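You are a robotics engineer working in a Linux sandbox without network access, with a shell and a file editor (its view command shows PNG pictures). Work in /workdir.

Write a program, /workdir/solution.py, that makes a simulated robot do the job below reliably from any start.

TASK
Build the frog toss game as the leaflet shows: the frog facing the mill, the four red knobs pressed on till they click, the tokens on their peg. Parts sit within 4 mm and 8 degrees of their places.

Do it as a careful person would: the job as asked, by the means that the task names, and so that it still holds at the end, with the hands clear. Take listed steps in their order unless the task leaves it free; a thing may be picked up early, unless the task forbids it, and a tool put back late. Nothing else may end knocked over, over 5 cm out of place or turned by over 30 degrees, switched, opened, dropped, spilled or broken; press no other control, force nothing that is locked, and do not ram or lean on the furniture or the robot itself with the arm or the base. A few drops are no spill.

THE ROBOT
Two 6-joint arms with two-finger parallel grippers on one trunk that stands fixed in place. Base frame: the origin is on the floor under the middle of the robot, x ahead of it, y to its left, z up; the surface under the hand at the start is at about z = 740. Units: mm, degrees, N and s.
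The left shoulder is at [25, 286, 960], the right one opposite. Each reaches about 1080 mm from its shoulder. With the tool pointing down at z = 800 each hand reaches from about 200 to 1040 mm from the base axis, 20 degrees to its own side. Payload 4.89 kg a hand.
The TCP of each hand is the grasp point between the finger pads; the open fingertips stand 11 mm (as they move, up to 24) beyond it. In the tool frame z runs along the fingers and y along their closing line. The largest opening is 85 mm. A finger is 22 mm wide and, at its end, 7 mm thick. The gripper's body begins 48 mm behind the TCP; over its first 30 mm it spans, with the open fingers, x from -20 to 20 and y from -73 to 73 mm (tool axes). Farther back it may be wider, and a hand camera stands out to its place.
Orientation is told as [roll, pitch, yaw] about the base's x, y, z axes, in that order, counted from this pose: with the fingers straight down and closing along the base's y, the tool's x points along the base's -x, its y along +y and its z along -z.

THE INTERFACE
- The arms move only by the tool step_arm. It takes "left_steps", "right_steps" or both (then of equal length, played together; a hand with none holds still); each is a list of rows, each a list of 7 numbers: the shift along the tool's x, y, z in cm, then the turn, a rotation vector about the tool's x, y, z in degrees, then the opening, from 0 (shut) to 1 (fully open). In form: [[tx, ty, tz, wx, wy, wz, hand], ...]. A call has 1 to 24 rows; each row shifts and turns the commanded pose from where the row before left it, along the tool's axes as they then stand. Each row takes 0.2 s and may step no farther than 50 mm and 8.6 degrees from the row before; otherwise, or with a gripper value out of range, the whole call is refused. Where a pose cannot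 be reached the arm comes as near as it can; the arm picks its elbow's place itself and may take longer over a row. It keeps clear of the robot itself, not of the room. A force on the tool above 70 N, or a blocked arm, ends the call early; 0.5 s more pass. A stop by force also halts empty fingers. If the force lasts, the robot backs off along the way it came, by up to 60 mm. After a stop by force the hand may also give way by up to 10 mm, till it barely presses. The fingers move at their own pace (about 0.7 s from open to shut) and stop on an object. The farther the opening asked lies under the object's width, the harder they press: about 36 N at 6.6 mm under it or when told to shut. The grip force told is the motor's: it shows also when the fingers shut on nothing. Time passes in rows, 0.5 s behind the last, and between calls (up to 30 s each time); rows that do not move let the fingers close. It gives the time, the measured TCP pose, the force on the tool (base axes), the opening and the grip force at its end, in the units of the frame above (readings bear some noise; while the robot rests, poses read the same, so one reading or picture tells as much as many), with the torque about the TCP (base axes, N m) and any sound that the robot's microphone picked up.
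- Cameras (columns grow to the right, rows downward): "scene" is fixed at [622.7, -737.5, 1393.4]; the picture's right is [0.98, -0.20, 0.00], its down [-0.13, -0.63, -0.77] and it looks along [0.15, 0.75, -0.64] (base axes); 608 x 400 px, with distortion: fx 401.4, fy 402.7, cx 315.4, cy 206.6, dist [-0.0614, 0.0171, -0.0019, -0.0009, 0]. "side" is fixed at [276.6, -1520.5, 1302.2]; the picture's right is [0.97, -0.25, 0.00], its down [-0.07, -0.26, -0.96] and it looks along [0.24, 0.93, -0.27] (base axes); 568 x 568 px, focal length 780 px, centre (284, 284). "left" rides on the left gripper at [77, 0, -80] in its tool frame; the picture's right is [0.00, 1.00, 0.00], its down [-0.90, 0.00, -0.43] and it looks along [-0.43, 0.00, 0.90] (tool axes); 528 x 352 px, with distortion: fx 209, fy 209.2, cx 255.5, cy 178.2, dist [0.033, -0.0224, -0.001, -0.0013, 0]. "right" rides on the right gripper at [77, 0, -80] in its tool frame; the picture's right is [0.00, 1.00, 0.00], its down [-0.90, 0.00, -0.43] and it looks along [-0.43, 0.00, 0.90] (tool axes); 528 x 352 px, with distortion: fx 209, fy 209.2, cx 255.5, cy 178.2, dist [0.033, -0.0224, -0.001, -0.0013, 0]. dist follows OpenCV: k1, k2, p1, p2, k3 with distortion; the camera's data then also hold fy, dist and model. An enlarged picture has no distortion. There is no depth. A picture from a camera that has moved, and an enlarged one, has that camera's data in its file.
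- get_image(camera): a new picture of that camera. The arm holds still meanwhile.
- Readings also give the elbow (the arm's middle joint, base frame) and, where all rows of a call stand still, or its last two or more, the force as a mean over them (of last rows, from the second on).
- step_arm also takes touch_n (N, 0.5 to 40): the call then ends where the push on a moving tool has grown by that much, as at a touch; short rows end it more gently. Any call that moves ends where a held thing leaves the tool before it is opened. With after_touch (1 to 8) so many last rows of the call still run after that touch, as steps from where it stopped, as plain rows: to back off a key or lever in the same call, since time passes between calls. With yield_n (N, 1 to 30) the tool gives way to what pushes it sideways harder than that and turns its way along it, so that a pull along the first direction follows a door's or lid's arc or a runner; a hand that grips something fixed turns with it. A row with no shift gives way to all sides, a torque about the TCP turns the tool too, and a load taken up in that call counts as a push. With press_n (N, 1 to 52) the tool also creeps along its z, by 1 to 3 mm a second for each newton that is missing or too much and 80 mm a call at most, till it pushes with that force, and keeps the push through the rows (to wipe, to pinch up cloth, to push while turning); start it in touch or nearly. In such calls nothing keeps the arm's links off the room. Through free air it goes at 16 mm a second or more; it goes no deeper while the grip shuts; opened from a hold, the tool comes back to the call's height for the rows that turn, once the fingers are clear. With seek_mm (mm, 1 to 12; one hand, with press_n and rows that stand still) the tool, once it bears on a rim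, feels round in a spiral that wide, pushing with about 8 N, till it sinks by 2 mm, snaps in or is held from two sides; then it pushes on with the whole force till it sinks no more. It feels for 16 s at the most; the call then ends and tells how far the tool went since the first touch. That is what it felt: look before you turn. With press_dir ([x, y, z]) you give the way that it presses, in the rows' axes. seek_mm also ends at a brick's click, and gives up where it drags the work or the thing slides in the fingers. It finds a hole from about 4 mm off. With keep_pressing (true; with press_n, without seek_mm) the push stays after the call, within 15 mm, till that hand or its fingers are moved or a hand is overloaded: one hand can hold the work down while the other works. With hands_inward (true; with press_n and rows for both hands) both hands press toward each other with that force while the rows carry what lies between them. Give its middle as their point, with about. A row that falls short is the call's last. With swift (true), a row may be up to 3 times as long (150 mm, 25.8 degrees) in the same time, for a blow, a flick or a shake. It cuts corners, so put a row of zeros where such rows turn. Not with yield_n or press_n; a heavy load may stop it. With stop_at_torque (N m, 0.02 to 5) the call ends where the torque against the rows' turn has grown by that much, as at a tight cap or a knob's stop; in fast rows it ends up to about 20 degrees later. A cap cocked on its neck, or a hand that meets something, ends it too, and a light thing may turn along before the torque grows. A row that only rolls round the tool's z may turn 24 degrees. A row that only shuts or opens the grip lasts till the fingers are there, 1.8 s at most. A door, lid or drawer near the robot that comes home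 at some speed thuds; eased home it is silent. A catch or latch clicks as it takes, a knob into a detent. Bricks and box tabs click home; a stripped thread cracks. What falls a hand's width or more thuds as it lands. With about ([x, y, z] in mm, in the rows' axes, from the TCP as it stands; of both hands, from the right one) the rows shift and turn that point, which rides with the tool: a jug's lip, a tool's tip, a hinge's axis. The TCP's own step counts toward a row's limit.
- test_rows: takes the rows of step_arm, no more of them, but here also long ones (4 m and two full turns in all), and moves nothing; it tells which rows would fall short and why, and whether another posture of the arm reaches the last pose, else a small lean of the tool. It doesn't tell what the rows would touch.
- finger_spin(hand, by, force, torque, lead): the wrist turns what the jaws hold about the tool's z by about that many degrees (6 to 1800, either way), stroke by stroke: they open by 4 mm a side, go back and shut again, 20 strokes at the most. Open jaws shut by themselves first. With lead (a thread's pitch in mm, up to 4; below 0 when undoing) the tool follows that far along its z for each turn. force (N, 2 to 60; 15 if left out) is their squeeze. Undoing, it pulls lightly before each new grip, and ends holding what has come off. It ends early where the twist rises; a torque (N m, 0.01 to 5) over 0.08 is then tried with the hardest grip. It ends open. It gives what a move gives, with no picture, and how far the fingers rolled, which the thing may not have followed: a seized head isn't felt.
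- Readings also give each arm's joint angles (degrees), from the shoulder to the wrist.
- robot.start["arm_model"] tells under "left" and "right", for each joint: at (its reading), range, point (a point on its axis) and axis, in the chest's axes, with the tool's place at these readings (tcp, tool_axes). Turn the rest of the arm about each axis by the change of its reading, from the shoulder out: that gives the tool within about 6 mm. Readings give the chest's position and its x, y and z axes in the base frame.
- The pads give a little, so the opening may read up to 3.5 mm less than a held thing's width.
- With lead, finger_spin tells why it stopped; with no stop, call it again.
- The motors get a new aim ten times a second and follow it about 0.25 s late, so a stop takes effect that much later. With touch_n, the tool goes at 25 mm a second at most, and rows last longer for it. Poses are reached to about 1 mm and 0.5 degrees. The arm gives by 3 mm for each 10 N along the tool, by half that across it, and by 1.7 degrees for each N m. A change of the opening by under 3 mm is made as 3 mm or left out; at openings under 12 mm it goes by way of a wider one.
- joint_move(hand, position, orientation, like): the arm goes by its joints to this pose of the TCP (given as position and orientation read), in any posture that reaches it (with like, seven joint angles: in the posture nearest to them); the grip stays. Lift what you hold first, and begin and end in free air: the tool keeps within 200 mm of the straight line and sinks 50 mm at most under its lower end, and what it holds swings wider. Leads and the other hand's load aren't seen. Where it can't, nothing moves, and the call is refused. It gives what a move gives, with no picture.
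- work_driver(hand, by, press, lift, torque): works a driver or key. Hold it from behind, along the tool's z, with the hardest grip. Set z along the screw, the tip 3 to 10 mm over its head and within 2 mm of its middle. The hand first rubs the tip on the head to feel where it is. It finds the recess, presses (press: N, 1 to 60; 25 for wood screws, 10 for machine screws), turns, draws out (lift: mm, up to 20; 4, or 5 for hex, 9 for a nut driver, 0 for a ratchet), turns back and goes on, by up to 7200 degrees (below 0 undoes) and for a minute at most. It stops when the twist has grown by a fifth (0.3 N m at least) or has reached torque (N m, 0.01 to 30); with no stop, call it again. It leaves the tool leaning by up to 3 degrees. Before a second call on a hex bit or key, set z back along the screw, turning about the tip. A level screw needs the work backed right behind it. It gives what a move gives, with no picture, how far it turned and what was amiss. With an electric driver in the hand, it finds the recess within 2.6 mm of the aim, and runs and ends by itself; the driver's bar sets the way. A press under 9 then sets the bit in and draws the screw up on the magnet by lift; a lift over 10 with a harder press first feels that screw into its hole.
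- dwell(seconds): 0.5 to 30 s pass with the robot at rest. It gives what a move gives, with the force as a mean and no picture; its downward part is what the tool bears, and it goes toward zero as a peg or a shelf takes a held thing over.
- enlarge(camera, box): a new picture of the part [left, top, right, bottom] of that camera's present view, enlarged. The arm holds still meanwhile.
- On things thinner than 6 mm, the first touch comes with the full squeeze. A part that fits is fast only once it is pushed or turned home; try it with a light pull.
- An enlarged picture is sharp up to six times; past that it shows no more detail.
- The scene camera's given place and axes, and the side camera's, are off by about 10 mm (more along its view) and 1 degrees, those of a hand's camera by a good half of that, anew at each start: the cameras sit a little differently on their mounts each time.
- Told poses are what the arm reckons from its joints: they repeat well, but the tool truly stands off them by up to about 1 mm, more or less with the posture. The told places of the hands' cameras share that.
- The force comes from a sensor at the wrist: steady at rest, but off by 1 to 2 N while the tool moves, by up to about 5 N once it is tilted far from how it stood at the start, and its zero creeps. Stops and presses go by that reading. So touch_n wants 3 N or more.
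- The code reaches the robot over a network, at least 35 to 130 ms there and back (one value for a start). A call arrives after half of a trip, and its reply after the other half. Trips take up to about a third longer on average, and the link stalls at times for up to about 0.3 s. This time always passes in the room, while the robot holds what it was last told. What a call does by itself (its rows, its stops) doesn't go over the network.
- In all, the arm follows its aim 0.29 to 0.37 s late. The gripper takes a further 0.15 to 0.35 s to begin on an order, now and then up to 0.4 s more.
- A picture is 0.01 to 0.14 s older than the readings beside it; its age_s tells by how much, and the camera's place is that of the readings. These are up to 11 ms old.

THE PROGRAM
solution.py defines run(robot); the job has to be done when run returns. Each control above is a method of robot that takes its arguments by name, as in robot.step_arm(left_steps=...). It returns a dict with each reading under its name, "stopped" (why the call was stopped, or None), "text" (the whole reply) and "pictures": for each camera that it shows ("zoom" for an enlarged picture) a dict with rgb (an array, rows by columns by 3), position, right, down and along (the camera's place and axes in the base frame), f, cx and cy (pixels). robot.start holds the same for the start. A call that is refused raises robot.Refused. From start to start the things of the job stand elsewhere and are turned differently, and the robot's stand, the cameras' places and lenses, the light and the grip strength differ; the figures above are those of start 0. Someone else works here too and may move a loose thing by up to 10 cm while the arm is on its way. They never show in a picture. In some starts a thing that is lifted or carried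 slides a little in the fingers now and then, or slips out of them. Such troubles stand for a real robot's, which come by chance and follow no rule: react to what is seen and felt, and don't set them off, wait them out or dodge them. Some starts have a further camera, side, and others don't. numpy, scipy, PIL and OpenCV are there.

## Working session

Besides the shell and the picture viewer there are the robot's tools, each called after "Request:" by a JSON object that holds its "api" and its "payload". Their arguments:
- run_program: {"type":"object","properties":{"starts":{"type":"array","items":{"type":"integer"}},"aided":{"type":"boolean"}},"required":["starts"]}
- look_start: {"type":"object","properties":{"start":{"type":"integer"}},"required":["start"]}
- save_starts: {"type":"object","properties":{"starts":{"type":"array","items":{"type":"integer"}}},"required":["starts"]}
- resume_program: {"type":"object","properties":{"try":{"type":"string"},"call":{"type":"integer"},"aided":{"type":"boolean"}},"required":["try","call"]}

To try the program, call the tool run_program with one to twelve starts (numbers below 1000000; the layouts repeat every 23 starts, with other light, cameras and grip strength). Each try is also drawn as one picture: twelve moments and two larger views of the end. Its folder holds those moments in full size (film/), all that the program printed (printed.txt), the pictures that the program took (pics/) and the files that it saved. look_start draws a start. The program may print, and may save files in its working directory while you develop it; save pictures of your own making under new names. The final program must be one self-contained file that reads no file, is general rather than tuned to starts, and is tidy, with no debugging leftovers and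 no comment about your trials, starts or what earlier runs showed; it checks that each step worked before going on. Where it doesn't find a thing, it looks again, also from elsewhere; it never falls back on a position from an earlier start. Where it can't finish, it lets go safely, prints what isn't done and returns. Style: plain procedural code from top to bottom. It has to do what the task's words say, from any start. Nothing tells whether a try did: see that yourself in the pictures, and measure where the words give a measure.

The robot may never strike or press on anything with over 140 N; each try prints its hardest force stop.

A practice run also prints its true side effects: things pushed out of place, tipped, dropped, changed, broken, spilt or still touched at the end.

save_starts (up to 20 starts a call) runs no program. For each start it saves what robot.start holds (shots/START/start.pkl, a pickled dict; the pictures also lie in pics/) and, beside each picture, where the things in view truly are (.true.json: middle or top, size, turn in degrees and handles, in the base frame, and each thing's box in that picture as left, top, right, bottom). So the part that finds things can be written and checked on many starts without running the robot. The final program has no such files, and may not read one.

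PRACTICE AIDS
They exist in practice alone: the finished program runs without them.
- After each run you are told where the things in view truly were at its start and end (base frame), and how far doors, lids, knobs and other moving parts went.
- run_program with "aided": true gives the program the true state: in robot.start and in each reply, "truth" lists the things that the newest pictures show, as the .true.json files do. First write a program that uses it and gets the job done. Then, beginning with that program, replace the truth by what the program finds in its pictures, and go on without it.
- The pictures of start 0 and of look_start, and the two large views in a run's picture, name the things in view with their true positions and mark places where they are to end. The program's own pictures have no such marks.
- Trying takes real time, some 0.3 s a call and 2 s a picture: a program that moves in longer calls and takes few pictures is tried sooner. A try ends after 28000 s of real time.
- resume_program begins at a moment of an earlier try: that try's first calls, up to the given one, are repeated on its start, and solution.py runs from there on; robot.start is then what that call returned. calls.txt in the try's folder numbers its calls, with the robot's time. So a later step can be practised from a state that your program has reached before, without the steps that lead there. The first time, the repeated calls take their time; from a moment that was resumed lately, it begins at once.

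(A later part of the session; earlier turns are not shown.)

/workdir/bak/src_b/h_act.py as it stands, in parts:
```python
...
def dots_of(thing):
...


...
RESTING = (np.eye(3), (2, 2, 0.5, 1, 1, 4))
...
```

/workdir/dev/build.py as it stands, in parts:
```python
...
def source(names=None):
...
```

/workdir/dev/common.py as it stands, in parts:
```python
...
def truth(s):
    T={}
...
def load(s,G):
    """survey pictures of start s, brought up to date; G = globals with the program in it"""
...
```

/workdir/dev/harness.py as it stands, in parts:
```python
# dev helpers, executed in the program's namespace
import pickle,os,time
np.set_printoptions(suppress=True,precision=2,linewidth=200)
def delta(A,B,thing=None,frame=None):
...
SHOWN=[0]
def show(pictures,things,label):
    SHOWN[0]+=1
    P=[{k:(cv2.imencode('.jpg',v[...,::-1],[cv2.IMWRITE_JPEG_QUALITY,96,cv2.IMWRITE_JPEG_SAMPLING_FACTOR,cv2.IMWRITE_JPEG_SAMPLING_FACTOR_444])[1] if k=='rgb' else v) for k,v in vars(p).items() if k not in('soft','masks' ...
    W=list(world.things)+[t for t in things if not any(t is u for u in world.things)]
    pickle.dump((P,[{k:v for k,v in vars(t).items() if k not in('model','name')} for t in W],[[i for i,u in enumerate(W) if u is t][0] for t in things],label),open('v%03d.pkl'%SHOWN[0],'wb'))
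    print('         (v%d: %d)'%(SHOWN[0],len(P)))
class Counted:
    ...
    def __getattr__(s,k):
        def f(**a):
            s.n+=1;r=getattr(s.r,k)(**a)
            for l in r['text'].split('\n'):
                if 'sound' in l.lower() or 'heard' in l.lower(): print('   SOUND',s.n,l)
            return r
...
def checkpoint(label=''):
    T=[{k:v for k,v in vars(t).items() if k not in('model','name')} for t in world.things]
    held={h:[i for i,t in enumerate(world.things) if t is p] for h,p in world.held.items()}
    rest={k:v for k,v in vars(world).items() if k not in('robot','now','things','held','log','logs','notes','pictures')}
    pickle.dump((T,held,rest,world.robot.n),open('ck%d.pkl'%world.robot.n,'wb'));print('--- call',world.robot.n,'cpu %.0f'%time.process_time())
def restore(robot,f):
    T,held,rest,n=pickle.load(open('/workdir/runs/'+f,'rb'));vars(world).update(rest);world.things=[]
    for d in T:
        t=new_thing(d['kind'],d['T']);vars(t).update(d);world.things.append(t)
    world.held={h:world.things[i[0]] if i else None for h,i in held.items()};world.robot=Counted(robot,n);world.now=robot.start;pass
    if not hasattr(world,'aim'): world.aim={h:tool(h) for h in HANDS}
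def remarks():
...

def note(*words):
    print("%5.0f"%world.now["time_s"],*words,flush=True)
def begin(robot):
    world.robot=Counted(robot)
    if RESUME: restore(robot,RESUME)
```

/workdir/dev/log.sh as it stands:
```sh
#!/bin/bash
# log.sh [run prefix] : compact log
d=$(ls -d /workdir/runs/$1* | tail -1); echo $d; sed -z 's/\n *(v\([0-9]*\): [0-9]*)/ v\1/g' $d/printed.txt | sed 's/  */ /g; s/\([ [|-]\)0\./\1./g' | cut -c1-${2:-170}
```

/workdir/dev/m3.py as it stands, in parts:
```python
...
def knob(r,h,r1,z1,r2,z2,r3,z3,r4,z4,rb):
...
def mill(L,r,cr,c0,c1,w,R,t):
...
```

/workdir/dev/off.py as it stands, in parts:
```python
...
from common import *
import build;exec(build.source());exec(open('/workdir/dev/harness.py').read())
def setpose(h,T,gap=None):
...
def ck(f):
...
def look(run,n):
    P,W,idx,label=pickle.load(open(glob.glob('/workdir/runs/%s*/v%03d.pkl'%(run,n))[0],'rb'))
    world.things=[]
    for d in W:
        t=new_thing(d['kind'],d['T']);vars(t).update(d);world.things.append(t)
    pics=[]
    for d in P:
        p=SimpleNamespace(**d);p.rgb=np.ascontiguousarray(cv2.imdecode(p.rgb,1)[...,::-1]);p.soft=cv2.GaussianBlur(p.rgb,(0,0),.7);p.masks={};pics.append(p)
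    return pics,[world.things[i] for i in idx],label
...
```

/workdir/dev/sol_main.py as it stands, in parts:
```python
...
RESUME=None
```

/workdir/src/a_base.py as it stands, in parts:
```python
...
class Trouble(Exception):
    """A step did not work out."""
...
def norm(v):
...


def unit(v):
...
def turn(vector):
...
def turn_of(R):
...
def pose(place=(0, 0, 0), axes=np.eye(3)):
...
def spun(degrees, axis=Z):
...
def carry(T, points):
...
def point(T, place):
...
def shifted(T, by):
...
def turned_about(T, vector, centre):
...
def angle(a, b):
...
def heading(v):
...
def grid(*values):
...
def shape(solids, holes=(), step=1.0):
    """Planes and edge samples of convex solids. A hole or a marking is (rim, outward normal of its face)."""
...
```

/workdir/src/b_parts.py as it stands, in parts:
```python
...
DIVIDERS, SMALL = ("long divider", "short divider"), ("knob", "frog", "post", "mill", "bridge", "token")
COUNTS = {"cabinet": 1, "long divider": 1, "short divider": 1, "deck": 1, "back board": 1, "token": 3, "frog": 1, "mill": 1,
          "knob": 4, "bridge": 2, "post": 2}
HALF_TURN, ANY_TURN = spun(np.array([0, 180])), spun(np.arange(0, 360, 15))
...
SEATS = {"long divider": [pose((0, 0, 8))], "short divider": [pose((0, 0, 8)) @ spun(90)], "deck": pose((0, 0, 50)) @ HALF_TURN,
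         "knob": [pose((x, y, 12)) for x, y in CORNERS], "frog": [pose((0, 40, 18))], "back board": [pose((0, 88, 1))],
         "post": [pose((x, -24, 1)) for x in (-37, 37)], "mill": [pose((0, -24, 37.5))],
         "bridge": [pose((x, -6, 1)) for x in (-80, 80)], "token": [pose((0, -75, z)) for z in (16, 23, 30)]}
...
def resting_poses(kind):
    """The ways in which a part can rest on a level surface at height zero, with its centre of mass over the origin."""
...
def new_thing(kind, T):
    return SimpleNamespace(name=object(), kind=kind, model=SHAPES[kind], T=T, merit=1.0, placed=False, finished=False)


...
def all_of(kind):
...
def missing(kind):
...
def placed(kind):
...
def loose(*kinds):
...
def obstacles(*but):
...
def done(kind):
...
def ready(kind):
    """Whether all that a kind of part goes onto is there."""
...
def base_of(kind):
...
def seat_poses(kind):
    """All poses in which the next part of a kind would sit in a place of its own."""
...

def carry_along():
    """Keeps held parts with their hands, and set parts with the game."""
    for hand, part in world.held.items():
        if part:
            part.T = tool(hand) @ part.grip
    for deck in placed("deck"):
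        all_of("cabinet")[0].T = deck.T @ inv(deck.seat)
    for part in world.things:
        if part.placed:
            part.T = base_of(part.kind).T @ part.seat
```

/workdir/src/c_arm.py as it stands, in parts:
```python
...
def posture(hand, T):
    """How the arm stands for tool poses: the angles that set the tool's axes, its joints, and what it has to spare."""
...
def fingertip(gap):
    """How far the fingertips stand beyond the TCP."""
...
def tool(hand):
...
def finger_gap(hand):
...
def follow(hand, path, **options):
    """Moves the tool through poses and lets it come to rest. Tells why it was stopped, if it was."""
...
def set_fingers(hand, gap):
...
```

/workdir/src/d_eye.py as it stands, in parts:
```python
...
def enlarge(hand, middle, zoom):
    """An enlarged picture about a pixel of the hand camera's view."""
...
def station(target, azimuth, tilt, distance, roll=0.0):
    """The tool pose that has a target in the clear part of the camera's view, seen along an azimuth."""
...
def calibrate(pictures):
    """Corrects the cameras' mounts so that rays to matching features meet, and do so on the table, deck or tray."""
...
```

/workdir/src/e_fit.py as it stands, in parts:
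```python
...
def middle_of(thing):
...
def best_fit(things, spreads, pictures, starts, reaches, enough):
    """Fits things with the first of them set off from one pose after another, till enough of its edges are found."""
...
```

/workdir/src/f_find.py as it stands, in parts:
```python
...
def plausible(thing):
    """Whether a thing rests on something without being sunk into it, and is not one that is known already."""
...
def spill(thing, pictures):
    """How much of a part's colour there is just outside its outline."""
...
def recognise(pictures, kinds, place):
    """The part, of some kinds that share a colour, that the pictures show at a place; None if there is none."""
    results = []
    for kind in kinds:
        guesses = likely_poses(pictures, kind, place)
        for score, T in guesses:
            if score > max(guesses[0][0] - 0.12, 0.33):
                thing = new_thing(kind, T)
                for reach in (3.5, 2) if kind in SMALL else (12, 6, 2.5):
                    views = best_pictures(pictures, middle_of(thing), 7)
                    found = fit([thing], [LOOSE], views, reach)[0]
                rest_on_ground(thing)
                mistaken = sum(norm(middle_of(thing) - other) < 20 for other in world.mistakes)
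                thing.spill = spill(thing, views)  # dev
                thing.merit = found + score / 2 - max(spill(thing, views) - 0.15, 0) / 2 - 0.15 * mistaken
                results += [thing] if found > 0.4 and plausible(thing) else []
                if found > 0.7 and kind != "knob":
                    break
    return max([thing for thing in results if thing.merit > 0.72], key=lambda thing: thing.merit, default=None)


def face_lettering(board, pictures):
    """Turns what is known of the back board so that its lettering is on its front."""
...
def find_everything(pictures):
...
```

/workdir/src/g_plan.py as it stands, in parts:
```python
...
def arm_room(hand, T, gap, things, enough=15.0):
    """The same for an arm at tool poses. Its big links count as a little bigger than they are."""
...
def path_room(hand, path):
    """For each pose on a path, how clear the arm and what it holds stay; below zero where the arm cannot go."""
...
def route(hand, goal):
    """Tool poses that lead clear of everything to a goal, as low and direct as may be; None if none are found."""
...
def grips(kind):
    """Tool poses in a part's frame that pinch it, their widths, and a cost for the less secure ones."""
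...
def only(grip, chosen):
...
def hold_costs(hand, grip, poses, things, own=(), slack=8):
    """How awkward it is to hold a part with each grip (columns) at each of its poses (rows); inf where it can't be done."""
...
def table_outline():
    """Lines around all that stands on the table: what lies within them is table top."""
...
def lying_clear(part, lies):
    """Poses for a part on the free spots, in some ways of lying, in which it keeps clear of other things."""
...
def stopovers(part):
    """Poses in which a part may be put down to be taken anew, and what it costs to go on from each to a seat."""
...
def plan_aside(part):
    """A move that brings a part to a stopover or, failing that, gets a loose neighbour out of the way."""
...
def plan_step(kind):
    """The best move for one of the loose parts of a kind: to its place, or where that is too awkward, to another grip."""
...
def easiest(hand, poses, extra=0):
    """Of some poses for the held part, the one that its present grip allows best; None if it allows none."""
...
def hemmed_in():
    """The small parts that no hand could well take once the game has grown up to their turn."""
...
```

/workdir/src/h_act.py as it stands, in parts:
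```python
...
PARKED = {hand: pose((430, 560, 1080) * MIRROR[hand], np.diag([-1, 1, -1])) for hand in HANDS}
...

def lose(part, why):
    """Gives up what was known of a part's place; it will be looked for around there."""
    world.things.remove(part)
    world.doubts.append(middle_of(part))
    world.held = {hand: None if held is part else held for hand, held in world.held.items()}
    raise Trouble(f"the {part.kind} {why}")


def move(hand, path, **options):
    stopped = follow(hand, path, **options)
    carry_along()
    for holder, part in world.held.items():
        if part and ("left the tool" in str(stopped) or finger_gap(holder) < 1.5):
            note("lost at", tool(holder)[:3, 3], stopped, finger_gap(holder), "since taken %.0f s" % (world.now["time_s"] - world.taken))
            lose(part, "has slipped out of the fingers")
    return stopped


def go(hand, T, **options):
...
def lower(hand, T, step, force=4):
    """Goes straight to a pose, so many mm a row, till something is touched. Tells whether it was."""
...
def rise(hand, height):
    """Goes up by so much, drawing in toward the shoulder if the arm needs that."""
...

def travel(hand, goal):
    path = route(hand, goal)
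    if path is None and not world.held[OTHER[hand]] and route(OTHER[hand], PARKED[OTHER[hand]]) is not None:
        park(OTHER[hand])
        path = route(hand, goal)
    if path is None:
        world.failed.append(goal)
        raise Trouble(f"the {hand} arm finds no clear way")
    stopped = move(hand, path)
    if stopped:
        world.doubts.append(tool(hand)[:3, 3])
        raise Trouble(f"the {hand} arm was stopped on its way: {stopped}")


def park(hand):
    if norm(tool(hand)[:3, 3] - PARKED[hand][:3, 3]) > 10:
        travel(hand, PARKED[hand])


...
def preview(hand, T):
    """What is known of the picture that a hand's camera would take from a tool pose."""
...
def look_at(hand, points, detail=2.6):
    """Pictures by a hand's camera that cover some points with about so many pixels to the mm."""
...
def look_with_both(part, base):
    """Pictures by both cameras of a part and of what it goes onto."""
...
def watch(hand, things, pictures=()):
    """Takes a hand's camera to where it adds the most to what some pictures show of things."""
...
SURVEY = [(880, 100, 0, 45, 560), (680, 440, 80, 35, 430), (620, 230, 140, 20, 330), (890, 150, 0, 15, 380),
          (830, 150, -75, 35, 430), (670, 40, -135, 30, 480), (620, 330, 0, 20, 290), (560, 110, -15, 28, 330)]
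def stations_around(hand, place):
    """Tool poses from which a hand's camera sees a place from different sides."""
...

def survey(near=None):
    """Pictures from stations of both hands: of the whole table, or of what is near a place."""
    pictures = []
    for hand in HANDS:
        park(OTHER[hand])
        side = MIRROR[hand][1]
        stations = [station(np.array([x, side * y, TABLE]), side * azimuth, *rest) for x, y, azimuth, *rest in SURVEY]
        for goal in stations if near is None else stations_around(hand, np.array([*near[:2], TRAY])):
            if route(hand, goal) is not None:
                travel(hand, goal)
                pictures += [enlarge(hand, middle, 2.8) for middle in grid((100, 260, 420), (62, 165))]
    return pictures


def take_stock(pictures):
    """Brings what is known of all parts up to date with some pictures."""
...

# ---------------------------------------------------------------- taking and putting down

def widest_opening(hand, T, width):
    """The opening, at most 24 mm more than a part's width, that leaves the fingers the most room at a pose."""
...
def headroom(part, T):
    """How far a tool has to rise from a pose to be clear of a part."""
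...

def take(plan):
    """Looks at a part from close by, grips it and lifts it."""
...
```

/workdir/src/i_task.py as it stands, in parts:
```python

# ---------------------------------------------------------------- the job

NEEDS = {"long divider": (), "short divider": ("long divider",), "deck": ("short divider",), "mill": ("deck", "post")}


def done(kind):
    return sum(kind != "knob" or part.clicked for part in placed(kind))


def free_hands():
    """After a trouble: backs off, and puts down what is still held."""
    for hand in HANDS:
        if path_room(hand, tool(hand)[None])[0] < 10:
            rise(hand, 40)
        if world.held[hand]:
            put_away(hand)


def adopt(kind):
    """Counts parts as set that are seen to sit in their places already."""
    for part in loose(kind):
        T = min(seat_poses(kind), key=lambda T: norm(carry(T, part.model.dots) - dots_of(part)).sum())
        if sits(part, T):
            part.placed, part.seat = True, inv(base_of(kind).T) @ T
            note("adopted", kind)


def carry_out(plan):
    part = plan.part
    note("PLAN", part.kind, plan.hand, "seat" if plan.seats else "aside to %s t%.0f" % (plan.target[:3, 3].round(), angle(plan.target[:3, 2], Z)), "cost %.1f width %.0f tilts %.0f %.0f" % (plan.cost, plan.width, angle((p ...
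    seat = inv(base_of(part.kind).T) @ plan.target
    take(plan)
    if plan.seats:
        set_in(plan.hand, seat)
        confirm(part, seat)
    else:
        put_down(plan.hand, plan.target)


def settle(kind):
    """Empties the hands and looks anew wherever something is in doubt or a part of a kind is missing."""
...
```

```bash
cd /workdir/src; python - <<'E'
f='h_act.py'
def sub(a,b):
    s=open(f).read();assert s.count(a)==1,(a,s.count(a));open(f,'w').write(s.replace(a,b))
def cut(a,b,new=''):
    s=open(f).read();i=s.index(a);j=s.index(b,i) if b else len(s);open(f,'w').write(s[:i]+new+s[j:])
cut('def carry_along','def lose')
sub('''    stopped = follow(hand, path, **options)
    carry_along()
''','''    stopped = follow(hand, path, **options)
    carry_along()
    world.snaps += "snap" in str(world.now.get("heard"))
''')
sub('''def travel(hand, goal):
    path = route(hand, goal)
    if path is None and not world.held[OTHER[hand]] and route(OTHER[hand], PARKED[OTHER[hand]]) is not None:
        park(OTHER[hand])
        path = route(hand, goal)
''','''def travel(hand, goal):
    path = route(hand, goal)
    if path is None and not world.held[OTHER[hand]] and route(OTHER[hand], PARKED[OTHER[hand]]) is not None:
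        park(OTHER[hand])
        path = route(hand, goal)
    path = meddle(hand, path)  # dev
''')
sub('''    if norm(tool(hand)[:3, 3] - PARKED[hand][:3, 3]) > 10:''','''    if not world.held[hand] and norm(tool(hand)[:3, 3] - PARKED[hand][:3, 3]) > 10:''')
cut('def survey(','# ---------------------------------------------------------------- taking','''def survey(near=None):
    """Pictures from stations of the free hands: of what is near a place, or of the whole table, each time a little differently."""
    pictures = []
    for hand in [hand for hand in HANDS if not world.held[hand]]:
        park(OTHER[hand])
        side, choices = MIRROR[hand][1], SURVEY + world.chance.normal(0, (30, 40, 20, 3, 0), (len(SURVEY), 5)) * bool(world.things)
        stations = [station(np.array([x, side * y, TABLE]), side * azimuth, *rest) for x, y, azimuth, *rest in choices]
        for goal in stations if near is None else stations_around(hand, np.array([*near[:2], TRAY])):
            if arm_room(hand, goal, 85, world.things, 30) > 22 and route(hand, goal) is not None:
                travel(hand, goal)
                pictures += [enlarge(hand, middle, 2.8) for middle in grid((100, 260, 420), (62, 165))]
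    return pictures


''')
cut('def take(plan)',None,'''def pinch(hand, grasp, width, back):
    """Comes in to a grasp, feeling its way, and shuts the fingers. If they hold nothing of the width, it opens and goes back."""
    lower(hand, grasp, 4, 5)
    if norm(tool(hand)[:3, 3] - grasp[:3, 3]) < 2.5:
        set_fingers(hand, 0)
    note("shut gap %.1f of %.1f" % (finger_gap(hand), width), delta(grasp, tool(hand)), world.now[hand + "_wrist_force"])
    if -4 < finger_gap(hand) - width < 1.5 and world.opening[hand] == 0:
        return True
    world.failed.append(grasp)
    set_fingers(hand, widest_opening(hand, grasp, max(width, finger_gap(hand))))
    go(hand, back)
    return False


def hover(hand, part, grasp):
    """Looks at a part from over a grasp and, if need be, from elsewhere. Gives the grasp for where the part is seen."""
    before, pictures = part.T, []
    over = shifted(grasp, Z * headroom(part, grasp))
    for last in (False, True):
        travel(hand, over)
        pictures += look_at(hand, dots_of(part))
        starts = [shifted(turned_about(before, Z * yaw, middle_of(part)), (x, y, 0))
                  for x, y, yaw in [(0, 0, 0), *grid((-3, 3), (-3, 3), (-8, 8))]]
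        found = best_fit([part], [RESTING], pictures, starts, (3, 2), 0.7)[0]
        note("hover", part.kind, hand, "found %.2f" % found, delta(before, part.T, part), "open", world.opening[hand])
        show(pictures, [part], "hover")
        if found > 0.58 or last and found > 0.45:
            return part.T @ inv(before) @ grasp
        part.T = before
        if not last:
            watch(hand, [part], pictures)
            pictures += look_at(hand, dots_of(part))
    world.mistakes.append(middle_of(part))
    lose(part, "is not where it was")


def take(plan):
    """Looks at a part from close by, grips it and lifts it."""
    hand, part, grasp = plan.hand, plan.part, plan.source @ plan.grip
    park(OTHER[hand])
    world.opening[hand] = widest_opening(hand, grasp, plan.width)
    grasp = hover(hand, part, grasp)
    go(hand, shifted(grasp, Z * (headroom(part, grasp) - 20)))
    if not pinch(hand, grasp, plan.width, shifted(grasp, Z * headroom(part, grasp))):
        world.mistakes += [middle_of(part)] * 2 * int(part.merit < 1)
        lose(part, "could not be gripped")
    part.grip, part.width = shifted(inv(plan.grip), (inv(tool(hand)) @ grasp)[:3, 3] * (1, 0, 1)), plan.width
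    world.held[hand], part.tries = part, 0
    world.taken = world.now["time_s"]  # dev
    rise(hand, 45)


def let_go(hand):
    part = world.held[hand]
    set_fingers(hand, widest_opening(hand, tool(hand), part.width))
    world.held[hand] = None
    rise(hand, headroom(part, tool(hand)))


def put_down(hand, T):
    """Sets the held part down at a pose."""
    part = world.held[hand]
    travel(hand, shifted(T, Z * 25) @ inv(part.grip))
    lower(hand, shifted(T, -Z * 3) @ inv(part.grip), 1.5)
    note("put down", delta(T, part.T))
    part.T = T
    let_go(hand)


def put_away(hand):
    """Sets the held part down wherever its grip allows: so that it rests, or failing that just as it hangs."""
    part = world.held[hand]
    T = easiest(hand, *stopovers(part))
    if T is None:
        hanging = spun(180, Y) @ part.grip @ pose(part.model.middle)
        hanging = pose(axes=hanging[:3, :3]) @ pose(-part.model.middle)
        T = easiest(hand, lying_clear(part, shifted(hanging, np.outer(np.array([0, 8]) - carry(hanging, part.model.corners)[:, 2].min(), Z))))
    if T is None:
        raise Trouble(f"there is no place to put the {part.kind} down")
    put_down(hand, T)


def see_in_hand(hand, pictures, *others):
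    """Fits the held part, which may have slid or swung between the fingers, and other things that stand. Tells what is found."""
    part, T = world.held[hand], tool(hand)
    between_pads = point(T, Z * (fingertip(part.width) - 8))
    starts = [turned_about(part.T, T[:3, 1] * pitch, between_pads) for pitch in (0, -5, 5, -12, 12, -22, 22)]
    spreads = [(T[:3, :3], (1.5, 0.4, 1.5, 0.7, 4, 0.7))] + [STANDING] * len(others)
    things, before = [part, *others], [part.T] + [other.T for other in others]
    found = best_fit(things, spreads, pictures, starts, (6, 3, 1.5), 0.6)
    note("look", found.round(2), *[delta(T0, t.T, t, T if t is part else None) for t, T0 in zip(things, before)])
    show(pictures, things, "over")
    for thing, T0, share in zip(things, before, found):
        if share < 0.35:
            thing.T = T0
    part.grip = inv(T) @ part.T
    carry_along()
    return found


def hand_over(plan):
    """Passes the held part to the other hand."""
    giver, taker, part, back = plan.hand, OTHER[plan.hand], plan.part, pose(-Z * 60)
    travel(giver, plan.target @ inv(part.grip))
    world.opening[taker] = plan.second_width + 16
    travel(taker, part.T @ plan.second @ back)
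    if see_in_hand(giver, [picture for hand in HANDS for picture in look_at(hand, dots_of(part), 2)])[0] < 0.35:
        raise Trouble(f"the {part.kind} is not seen in the fingers")
    grasp = part.T @ plan.second
    go(taker, grasp @ pose(-Z * 30))
    if not pinch(taker, grasp, plan.second_width, grasp @ back):
        raise Trouble(f"the {part.kind} could not be taken over")
    opened = part.width + 16
    part.grip, part.width = shifted(inv(plan.second), (inv(tool(taker)) @ grasp)[:3, 3] * (1, 0, 1)), plan.second_width
    world.held = {giver: None, taker: part}
    set_fingers(giver, opened)
    go(giver, tool(giver) @ back)
    park(giver)


# ---------------------------------------------------------------- setting a part in its place

DEPTHS = {"long divider": 42, "short divider": 42, "deck": 23, "knob": 11, "frog": 12, "back board": 11, "post": 11, "mill": 9,
          "bridge": 11, "token": 30}
PLAY = dict.fromkeys(DEPTHS, 2.5) | {"knob": 5.5, "token": 8}


def measure(hand, base):
    """Looks how the held part sits in the fingers and where its base stands."""
    part = world.held[hand]
    found = see_in_hand(hand, look_with_both(part, base), base)
    if found[1] < 0.35:
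        world.doubts.append(middle_of(base))
    if found.min() < 0.35:
        raise Trouble(f"the {(part, base)[found.argmin()].kind} is not seen where it should be")


def foot_offset(part, T):
    """How far the foot of a part lies from where it would at another pose: sideways at the most, and upward at the most."""
    foot = part.model.corners[part.model.corners[:, 2] < part.model.low[2] + 2.1]
    foot = np.array([-37 * X, 37 * X]) if part.kind == "mill" else np.zeros((1, 3)) if part.kind in ("knob", "token") else foot
    offsets = carry(part.T, foot) - carry(T, foot)
    return norm(offsets[:, :2]).max(), offsets[:, 2].max()


def sits(part, T):
    """Whether a part is in the place of a pose. A knob stands a little high till it is pressed."""
    aside, above = foot_offset(part, T)
    leaning = 0 if part.kind == "mill" else angle(part.T[:3, 2], T[:3, 2])
    return aside < 2.5 and -3 < above < (5 if part.kind == "knob" else 2.5) and leaning < 7


def line_up(hand, T):
    """Brings the held part to a pose. The arm's steps are coarse, so it comes up to it anew till it is close."""
    part = world.held[hand]
    goal = T @ inv(part.grip)
    go(hand, goal)
    for count in range(8):
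        if norm((part.T - T)[:2, 3]) < 0.2 + 0.03 * count:
            break
        move(hand, [shifted(goal, (2, 2, 2)), goal])


def set_in(hand, seat):
    """Lowers the held part into its place, with the other hand's camera looking on."""
    part = world.held[hand]
    base, depth = base_of(part.kind), DEPTHS[part.kind]
    if part.kind == "token":
        depth -= 7 * len(placed("token"))

    def above(height):
        return shifted(base.T @ seat, Z * height)

    def tool_above(height):
        return above(height) @ inv(part.grip)

    travel(hand, tool_above(depth + 14))
    views = []
    for attempt in range(6):
        if attempt % 2 == 0:
            watch(OTHER[hand], [part, base], [preview(hand, tool(hand)), *views])
            views.append(preview(OTHER[hand], tool(OTHER[hand])))
            measure(hand, base)
        for _ in range(3):
            heights = np.array([tool_above(depth + 5), tool_above(PLAY[part.kind] - 1)])
            if posture(hand, heights).spare.min() < -1 or arm_room(hand, heights, part.width, obstacles(part)).min() < -1:
                raise Trouble(f"the {part.kind} sits askew in the fingers")
            go(hand, tool_above(depth + 5))
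            before = inv(base.T) @ part.T
            measure(hand, base)
            if foot_offset(part, base.T @ before)[0] < 0.6:
                break
        line_up(hand, above(depth + 2))
        touched = lower(hand, tool_above(depth - 5), 1)
        note("entry", attempt, touched, delta(above(depth), part.T), world.now[hand + "_wrist_force"])
        if not touched and part.model.radius > 70:
            measure(hand, base)
            touched = foot_offset(part, above(depth - 5))[1] > 2.5
        if touched and attempt and part.kind not in DIVIDERS:
            move(hand, [tool(hand)], press_n=10, seek_mm=2, press_dir=(-tool(hand)[2, :3]).tolist())
            note("seek", delta(above(depth), part.T), remarks()[:150])
            touched = part.T[2, 3] > above(depth - 3)[2, 3]
        if not touched:
            lower(hand, shifted(world.aim[hand], Z * (above(-1)[2, 3] - part.T[2, 3])), 1.5, 6)
            measure(hand, base)
            note("foot", np.round(foot_offset(part, above(0)), 1), world.now[hand + "_wrist_force"])
            if foot_offset(part, above(0))[1] < PLAY[part.kind]:
                return let_go(hand)
        rise(hand, max(depth + 6 + above(0)[2, 3] - part.T[2, 3], 6))
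    world.failed.append(tool_above(0))
    raise Trouble(f"the {part.kind} does not go in")


def see_seated(part, seat):
    """Looks at a part in its place, and gives the pose that it should have there. The mill may have spun on its axle."""
    base = base_of(part.kind)
    part.T = base.T @ seat
    starts = part.T @ spun(np.array([0, -15, 15, -30, 30, 45] if part.kind == "mill" else [0]), X)
    pictures = look_with_both(part, base)
    found = best_fit([part, base], [(np.eye(3), (1, 1, 3, 3, 3, 3)), STANDING], pictures, starts, (3,), 0.7)[0]
    note("SET", part.kind, "%.2f" % found, delta(base.T @ seat, part.T, part, base.T), np.round(foot_offset(part, base.T @ seat), 1))
    show(pictures, [part, base], "set")
    if found < 0.35 or not sits(part, base.T @ seat):
        lose(part, "does not sit in its place")
    return base.T @ seat


def confirm(part, seat):
    """Counts a part that was let go as set if it is seen in its place. A knob still has to click, the mill to stand square."""
    T = see_seated(part, seat)
    part.placed, part.seat = True, seat
    part.finished = part.kind != "knob" and (part.kind != "mill" or angle(part.T[:3, 2], T[:3, 2]) < 5)
    carry_along()


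def press(knob):
    """Presses a knob on with the shut fingertips till it clicks, or is seen to be right down."""
    top, choices = point(knob.T, Z * 25), []
    for hand in HANDS:
        leaning = turn(np.cross(unit((top - SHOULDER * MIRROR[hand]) * (1, 1, 0)), Z) * np.array([[0], [10], [20]]))
        tools = pose(top, (leaning[:, None] @ (ANY_TURN @ spun(180, Y))[:, :3, :3]).reshape(-1, 3, 3)) @ pose(-Z * fingertip(0))
        spare = np.minimum(posture(hand, shifted(tools, Z * 50)).spare, 10 * arm_room(hand, tools, 0, obstacles(knob)))
        efforts = angle(tools[:, :3, 2], -Z) + norm(turn_of(tools[:, :3, :3] @ tool(hand)[:3, :3].T)) / 30 - spare.clip(None, 30)
        choices.append((efforts.min() + norm(tool(hand)[:3, 3] - top) / 50, hand, tools[efforts.argmin()]))
    _, hand, goal = min(choices, key=lambda choice: choice[0])
    world.opening[hand], snaps = 0, world.snaps
    travel(hand, shifted(goal, Z * 40))
    go(hand, shifted(goal, Z * 12))
    lower(hand, shifted(goal, -Z * 3), 2)
    note("knob touch", hand, delta(goal, tool(hand)))
    for force in (20, 35, 52):
        move(hand, [tool(hand)] * 4, press_n=force, press_dir=(-tool(hand)[2, :3]).tolist())
        if world.snaps > snaps:
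            break
    note("pressed", force, world.snaps - snaps, delta(goal, tool(hand)))
    rise(hand, 70)
    knob.finished = world.snaps > snaps
    if not knob.finished:
        set_fingers(hand, 50)
        watch(OTHER[hand], [knob], [preview(hand, tool(hand))])
        knob.finished = foot_offset(knob, see_seated(knob, knob.seat))[1] < 0.9
        carry_along()


def square(mill):
    """Pinches the seated mill over the edges of all four paddles, which turns it square, and lets go again."""
    grip = grips("mill")
    grip = only(grip, (grip.width < 30) & (point(grip.T, Z * fingertip(27))[:, 2] < -16) & (grip.T[:, 2, 2] < -0.8))
    poses = mill.T @ HALF_TURN
    costs = np.array([hold_costs(hand, grip, poses, obstacles(mill), slack=16) + grip.cost for hand in HANDS])
    side, row, k = np.unravel_index(costs.argmin(), costs.shape)
    hand, grasp = HANDS[side], poses[row] @ grip.T[k]
    if costs.min() < np.inf:
        world.opening[hand] = 44
        travel(hand, shifted(grasp, Z * 50))
        watch(OTHER[hand], [mill], [preview(hand, tool(hand))])
        grasp = see_seated(mill, mill.seat) @ HALF_TURN[row] @ grip.T[k]
        if pinch(hand, grasp, grip.width[k], shifted(grasp, Z * 60)):
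            set_fingers(hand, 44)
            rise(hand, 60)
        confirm(mill, mill.seat)
    mill.tries += 1
    mill.finished |= mill.tries > 3
''')
open('i_task.py','w').write('''

# ---------------------------------------------------------------- the job

def attempt(step, *details):
    """Tries a step, and tells whether it went without trouble."""
    try:
        step(*details)
    except (Trouble, world.robot.Refused) as trouble:
        note("TROUBLE", trouble)
        return False
    return True


def holders():
    return [hand for hand in HANDS if world.held[hand]]


def back_off():
    """Lifts each hand that is close to something."""
    for hand in HANDS:
        if path_room(hand, tool(hand)[None])[0] < 10:
            rise(hand, 50)


def get_bearings():
    """Looks over the table, checks the cameras on what they show, and finds the things."""
    pictures = survey()
    calibrate(pictures)
    take_stock(pictures)


def adopt(kind):
    """Counts parts as set that are seen to sit in their places already."""
    for part in sorted(loose(kind), key=lambda part: middle_of(part)[2]):
        T = min(seat_poses(kind), key=lambda T: norm(carry(T, part.model.dots) - dots_of(part)).sum())
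        if sits(part, T) and part not in world.held.values():
            part.placed, part.seat, part.finished = True, inv(base_of(kind).T) @ T, kind not in ("knob", "mill")
            note("adopted", kind)


def look_around(kind):
    """Looks anew wherever something is in doubt, and all over the table if no part of a kind is left to be set."""
    while world.doubts:
        take_stock(survey(world.doubts.pop()))
    adopt(kind)
    for _ in range(3):
        if missing(kind) and not loose(kind):
            take_stock(survey())
            adopt(kind)


def carry_out(plan):
    part = plan.part
    note("PLAN", part.kind, plan.hand, plan.way, "" if plan.way == "seat" else "to %s t%.0f" % (plan.target[:3, 3].round(), angle(plan.target[:3, 2], Z)), "cost %.1f width %.0f tilts %.0f %.0f" % (plan.cost, plan.width, angle((plan.source @ plan.grip)[:3, 2], -Z), angle((plan.target @ plan.grip)[:3, 2], -Z)), middle_of(part).round())
    take(plan)
    if plan.way == "aside":
        put_down(plan.hand, plan.target)
    elif plan.way == "across":
        hand_over(plan)


def deliver(hand):
    """Brings the held part to the seat that suits its grip best. If none does, or it has failed twice, puts it down."""
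    part, snaps = world.held[hand], world.snaps
    play = Z * (PLAY[part.kind] - 1.5)
    part.tries += 1
    T = easiest(hand, shifted(seat_poses(part.kind), play)) if part.tries < 3 else None
    if T is None:
        return put_away(hand)
    seat = inv(base_of(part.kind).T) @ shifted(T, -play)
    set_in(hand, seat)
    confirm(part, seat)
    part.finished |= part.kind == "knob" and world.snaps > snaps


def advance(kind):
    """Does one step toward setting all parts of a kind."""
    checkpoint(kind)
    unfinished = [part for part in placed(kind) if not part.finished]
    if holders():
        hand = holders()[0]
        deliver(hand) if world.held[hand].kind == kind else put_away(hand)
    elif unfinished:
        press(unfinished[0]) if kind == "knob" else square(unfinished[0])
    else:
        plan = plan_step(kind)
        if plan is None:
            world.mistakes.append(middle_of(loose(kind)[0]))
            lose(loose(kind)[0], "lies where no hand can take it")
        carry_out(plan)


def set_all(kind):
    for _ in range(14 + 6 * COUNTS[kind]):
        attempt(look_around, kind)
        if not (loose(kind) or any(not part.finished for part in placed(kind))):
            break
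        if not attempt(advance, kind):
            attempt(back_off)


def make_room():
    """Moves parts aside that the growing game would shut in."""
    for part in hemmed_in():
        plan = plan_aside(part)
        if plan:
            carry_out(plan)


def inspect():
    take_stock(survey(middle_of(all_of("cabinet")[0])))


def build():
    """Builds the game in the leaflet's order, looks it over, and makes good what is amiss."""
    for _ in range(3):
        if any(map(missing, COUNTS)):
            attempt(get_bearings)
    if not all_of("cabinet"):
        return
    if not RESUME:  # dev
     world.table = table_outline()
     if not attempt(make_room):
        attempt(back_off)
    for _ in range(2):
        for kind in SEATS:
            if ready(kind):
                set_all(kind)
        attempt(inspect)
        if all(map(done, SEATS)):
            break


def let_go_safely(hand):
    """Empties a hand: onto a free spot or, failing that, onto whatever is under it."""
    if not attempt(put_away, hand) and world.held[hand]:
        lower(hand, shifted(tool(hand), Z * (TABLE - dots_of(world.held[hand])[:, 2].min())), 3)
        let_go(hand)


def run(robot):
    vars(world).update(robot=robot, now=robot.start, things=[], doubts=[], failed=[], mistakes=[], snaps=0,
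                       chance=np.random.default_rng(0), held=dict.fromkeys(HANDS),
                       opening=dict.fromkeys(HANDS, 85.0), mount=dict.fromkeys(HANDS, CAMERA))
    world.aim = {hand: tool(hand) for hand in HANDS}
    view = robot.start["pictures"]["left"]
    vars(LENS).update(f=view["f"], centre=np.array([view["cx"], view["cy"]]), size=np.array(view["rgb"].shape[1::-1]))
    begin(robot)  # dev
    build()
    for hand in holders():
        attempt(let_go_safely, hand)
    for hand in HANDS:
        attempt(park, hand)
    undone = [kind for kind in SEATS if not done(kind)]
    print("Not done: " + ", ".join(undone) if undone else "The game is built.")
    finish()  # dev
''')
E
sed -i 's/merit=1.0, placed=False, finished=False)/merit=1.0, placed=False, finished=False, tries=0)/' b_parts.py
cd ../dev; python - <<'E'
s=open('harness.py').read()
s=s.replace("    print('         (v%d: %d)'%(SHOWN[0],len(P)))","    log('         (v%d: %d)'%(SHOWN[0],len(P)))").replace("print('   SOUND',s.n,l)","log('   SOUND',s.n,l)").replace("print('--- call',world.robot.n,'cpu %.0f'%time.process_time())","log('--- call',world.robot.n,'cpu %.0f mem %.0f'%(time.process_time(),resource.getrusage(0).ru_maxrss/1e3))")
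s=s.replace('''    print("%5.0f"%world.now["time_s"],*words,flush=True)''','''    log("%5.0f"%world.now["time_s"],*words)
    if words[0]=='TROUBLE': TROUBLES.append('%.0f %s'%(world.now["time_s"],str(words[1])[:70]))
TROUBLES=[];LOG=[None];RESUME=None
def log(*words):
    print(*words,file=LOG[0] or sys.stdout,flush=True)
def finish():
    print('calls',world.robot.n,'cpu %.0f mem %.0f'%(time.process_time(),resource.getrusage(0).ru_maxrss/1e3),len(TROUBLES),'troubles:','; '.join(TROUBLES[:8]))
def meddle(hand,path): return path''')
s=s.replace("    world.robot=Counted(robot)\n","    world.robot=Counted(robot);LOG[0]=open('log.txt','w')\n").replace("import pickle,os,time","import pickle,os,time,resource,sys")
s=s.replace("P=[{k:(cv2","P=[{'blurred':True}|{k:(cv2")
s=s.replace("    if not hasattr(world,'aim')","""    for k,v in dict(mistakes=[],snaps=0).items(): vars(world).setdefault(k,v)
    for t in world.things:
        if hasattr(t,'clicked'): t.finished=t.placed and (t.kind!='knob' or t.clicked)
    if not hasattr(world,'aim')""")
open('harness.py','w').write(s)
for f in('off.py','v.py'):
    s=open(f).read().replace("p.soft=cv2.GaussianBlur(p.rgb,(0,0),.7);p.masks={};pics.append(p)","p.rgb=p.rgb if hasattr(p,'blurred') else cv2.GaussianBlur(p.rgb,(0,0),.7);p.masks={};pics.append(p)");open(f,'w').write(s)
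s=open('common.py').read().replace("p.soft=cv2.GaussianBlur(p.rgb,(0,0),.7);","p.rgb=cv2.GaussianBlur(p.rgb,(0,0),.7);vars(p).pop('soft',0);");open('common.py','w').write(s)
s=open('log.sh').read().replace("$d/printed.txt","$(ls $d/log.txt $d/printed.txt 2>/dev/null | head -1)");open('log.sh','w').write(s)
E
cat > d7.py <<'E'
"""finder test: d7.py "[surveys]" [v]; a number = old survey, a string = run prefix"""
exec(open('/workdir/dev/off.py').read())
V=len(sys.argv)>2
world.now={'time_s':0};world.held=dict.fromkeys(HANDS);world.mistakes=[];world.failed=[]
for s in eval(sys.argv[1]):
    if isinstance(s,str): L=look(s,1)[0];n=int(s.split('start')[1])
    else: L=load(s,globals());n=s
    TR=truth(n);world.things=[];t0=time.time()
    find_everything(L)
    print('start',s,'L%d'%(n%23),'%.0fs'%(time.time()-t0),'mem %.0f'%(resource.getrusage(0).ru_maxrss/1e3),'missing',[k for k in COUNTS if missing(k)]+[k for k in('leaflet','tray') if not all_of(k)],[(round(float(t.merit),2),round(float(t.spill),2),t.kind) for t in world.things if hasattr(t,'spill') and (t.merit<.95 or t.spill>.2)])
    for t in world.things:
        c=[q for q in TR if q['kind']==t.kind]
        if not c: continue
        q=min(c,key=lambda q:norm(middle_of(t)-q['centre']));d=norm(middle_of(t)-q['centre']);tilt=angle(t.T[:3,2],Z);P=carry(t.T,t.model.corners)
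        bad=(d>3 or (abs(tilt-q['tilt'])>4 and t.kind!='mill')) and not(t.kind=='knob' and d>15)
        if V or bad: print('    %-12s'%t.kind,middle_of(t).round(1),'d %.1f tilt %.0f/%s yaw %.0f/%s low %.1f'%(d,tilt,q['tilt'],heading(t.T[:3,0]),q['yaw'],P[:,2].min()),'<<<' if bad else '',flush=True)
    pickle.dump([(t.kind,t.T) for t in world.things],open('W%d.pkl'%n,'wb'));del L
E
cat > all.sh <<'E'
export OMP_NUM_THREADS=1 OPENBLAS_NUM_THREADS=1
python d7.py "[36,37,38,39,40,42,44,45,48,57,23]+['021_start%d'%s for s in (60,61,63,64,65)]" > o1.txt 2>&1 &
python d7.py "[*range(24,35)]+['021_start%d'%s for s in (66,67,68,69)]" > o2.txt 2>&1; wait; cat o1.txt o2.txt | cut -c1-170 | sed 's/    */ /g'
E
bash all.sh
```

```text
start 36 L13 26s mem 244 missing [] []
start 37 L14 39s mem 248 missing [] [(0.89, 0.01, 'frog')]
start 38 L15 27s mem 249 missing [] []
start 39 L16 29s mem 250 missing [] []
start 40 L17 35s mem 252 missing [] [(0.92, 0.0, 'frog'), (1.07, 0.32, 'mill')]
start 42 L19 37s mem 256 missing [] [(0.95, 0.01, 'post')]
start 44 L21 28s mem 256 missing [] []
start 45 L22 29s mem 256 missing [] []
start 48 L2 32s mem 256 missing [] []
start 57 L11 31s mem 256 missing [] []
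start 23 L0 24s mem 256 missing [] []
start 021_start60 L14 43s mem 289 missing [] [(0.81, 0.01, 'frog')]
 knob [ 796.9 -460. 752.6] d 3.2 tilt 0/0 yaw 67/-74.0 low 740.0 <<<
 knob [ 850.2 -368.5  765.8] d 3.8 tilt 86/88 yaw 164/70.0 low 756.0 <<<
start 021_start61 L15 32s mem 289 missing [] []
start 021_start63 L17 42s mem 289 missing [] []
start 021_start64 L18 32s mem 289 missing [] []
start 021_start65 L19 32s mem 291 missing [] []
start 24 L1 25s mem 213 missing [] []
start 25 L2 38s mem 219 missing [] [(0.91, 0.01, 'frog')]
start 26 L3 23s mem 219 missing [] []
start 27 L4 28s mem 219 missing [] [(0.94, 0.0, 'post')]
start 28 L5 27s mem 220 missing [] []
 knob [790.7 -17.3 749.6] d 0.8 tilt 94/88 yaw -3/11.0 low 740.0 <<<
start 29 L6 35s mem 220 missing [] [(0.92, 0.0, 'frog')]
start 30 L7 27s mem 222 missing [] []
start 31 L8 25s mem 222 missing [] []
start 32 L9 28s mem 222 missing [] []
start 33 L10 46s mem 222 missing [] [(0.92, 0.01, 'frog'), (0.92, 0.0, 'post'), (0.9, 0.01, 'post')]
 knob [ 677.2 -403.3  750.3] d 1.8 tilt 84/88 yaw -44/133.0 low 739.9 <<<
start 34 L11 28s mem 222 missing [] []
start 021_start66 L20 33s mem 276 missing [] []
start 021_start67 L21 45s mem 276 missing [] [(0.95, 0.0, 'frog')]
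start 021_start68 L22 35s mem 278 missing [] []
start 021_start69 L0 37s mem 278 missing [] []
```

```bash
cd /workdir/src; python - <<'E'
f='f_find.py';s=open(f).read()
s=s.replace('''                mistaken = sum(norm(middle_of(thing) - other) < 20 for other in world.mistakes)
                thing.spill = spill(thing, views)  # dev
                thing.merit = found + score / 2 - max(spill(thing, views) - 0.15, 0) / 2 - 0.15 * mistaken
                results += [thing] if found > 0.4 and plausible(thing) else []
                if found > 0.7 and kind != "knob":
                    break
    return max([thing for thing in results if thing.merit > 0.72], key=lambda thing: thing.merit, default=None)
''','''                thing.spill = spill(thing, views)  # dev
                merit = found + score / 2 - max(spill(thing, views) - 0.15, 0) / 2
                mistaken = sum(norm(middle_of(thing) - other) < 20 for other in world.mistakes)
                thing.merit = merit - 0.15 * mistaken
                results += [thing] if found > 0.4 and merit > 0.72 and mistaken < 3 and plausible(thing) else []
                if found > 0.7 and kind != "knob":
                    break
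    return max(results, key=lambda thing: thing.merit, default=None)
''');open(f,'w').write(s)
E
cd ../dev; cat > q7.py <<'E'
exec(open('/workdir/dev/off.py').read())
rng=np.random.default_rng(1)
for f,kind in (('ck114','long divider'),('ck185','short divider'),('ck537','back board'),('ck724','bridge')):
  for k in range(4):
    ck('021_start64/%s.pkl'%f)
    for h in HANDS: setpose(h,PARKED[h],85)
    part=loose(kind)[0];world.things=[t for t in world.things if t.kind!=kind or t is part or t.placed]
    R=[r for r in resting_poses(kind) if abs(r[2,1])>.9];P=lying_clear(part,R);part.T=P[rng.integers(len(P))]
    t0=time.time();p=plan_step(kind)
    print(kind,len(R),len(P),middle_of(part).round(),'%.0fs'%(time.time()-t0),end=' ')
    if p and p.way=='across':
        A,B=p.target@p.grip,p.target@p.second
        print(p.hand,'cost %.1f'%p.cost,p.width,p.second_width,p.target[:3,3].round(),'tilts %.0f %.0f'%(angle(A[:3,2],-Z),angle(B[:3,2],-Z)),point(p.grip,Z*20).round(),point(p.second,Z*20).round(),end=' ')
        h=p.hand;setpose(h,shifted(p.source@p.grip,Z*45),p.width);part.grip=inv(p.grip);world.held[h]=part;carry_along();r1=route(h,A) is not None
        setpose(h,A);carry_along();world.now[OTHER[h]+'_finger_gap']=85;print(r1,route(OTHER[h],B@pose(-Z*60)) is not None)
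    else: print(p and (p.way,p.cost))
print('mem %.0f'%(resource.getrusage(0).ru_maxrss/1e3))
E
OMP_NUM_THREADS=1 python q7.py
```

```text
long divider 1 6 [ 705. -225.  759.] 1s right cost 7.7 38 6 [660.  -9. 837.] tilts 45 45 [25. -1. 19.] [-30.   0.  18.] True True
long divider 1 6 [ 705. -225.  759.] 1s right cost 7.7 38 6 [660.  -9. 837.] tilts 45 45 [25. -1. 19.] [-30.   0.  18.] True True
long divider 1 6 [ 704. -225.  759.] 1s right cost 7.7 38 6 [659. -10. 837.] tilts 45 45 [25.  1. 19.] [-30.   0.  18.] True True
long divider 1 6 [ 704. -225.  759.] 1s right cost 7.7 38 6 [659. -10. 837.] tilts 45 45 [25.  1. 19.] [-30.   0.  18.] True True
short divider 1 21 [860.  49. 743.] 0s left cost 7.8 38 6 [ 695. -215.  853.] tilts 45 45 [25.  1. 19.] [-19.   0.  18.] True True
short divider 1 21 [829. 310. 743.] 0s left cost 7.8 38 6 [ 705. -211.  853.] tilts 45 45 [25. -1. 19.] [-19.   0.  18.] True True
short divider 1 21 [ 705. -225.  759.] 1s right cost 7.8 38 6 [663.  -4. 837.] tilts 45 45 [25.  1. 19.] [-19.   0.  18.] True True
short divider 1 21 [ 705. -225.  759.] 1s right cost 7.8 38 6 [663.  -4. 837.] tilts 45 45 [25.  1. 19.] [-19.   0.  18.] True True
back board 2 47 [679. 409. 744.] 2s ('aside', np.float64(16.680502416507956))
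back board 2 47 [678. 410. 744.] 2s ('aside', np.float64(16.695779684496998))
back board 2 47 [ 704. -227.  760.] 0s right cost 7.9 80 8 [ 721. -253.  834.] tilts 45 45 [ -0. -10.  51.] [60.  0. 59.] True True
back board 2 47 [681. 409. 744.] 2s ('aside', np.float64(16.67634424202042))
bridge 1 43 [866.  53. 747.] 0s left cost 6.2 58 14 [ 646. -316.  830.] tilts 45 45 [ 0.  6. 24.] [ 0.  0. 41.] True True
bridge 1 43 [ 711. -163.  763.] 0s left cost 6.2 58 14 [ 646. -316.  830.] tilts 45 45 [ 0.  6. 24.] [ 0.  0. 41.] True True
bridge 1 43 [866.  53. 747.] 0s left cost 6.2 58 14 [ 646. -316.  830.] tilts 45 45 [ 0.  6. 24.] [ 0.  0. 41.] True True
bridge 1 43 [854.  47. 747.] 0s left cost 6.2 58 14 [700. 380. 830.] tilts 45 45 [ 0.  6. 24.] [ 0.  0. 41.] True True
mem 130
```

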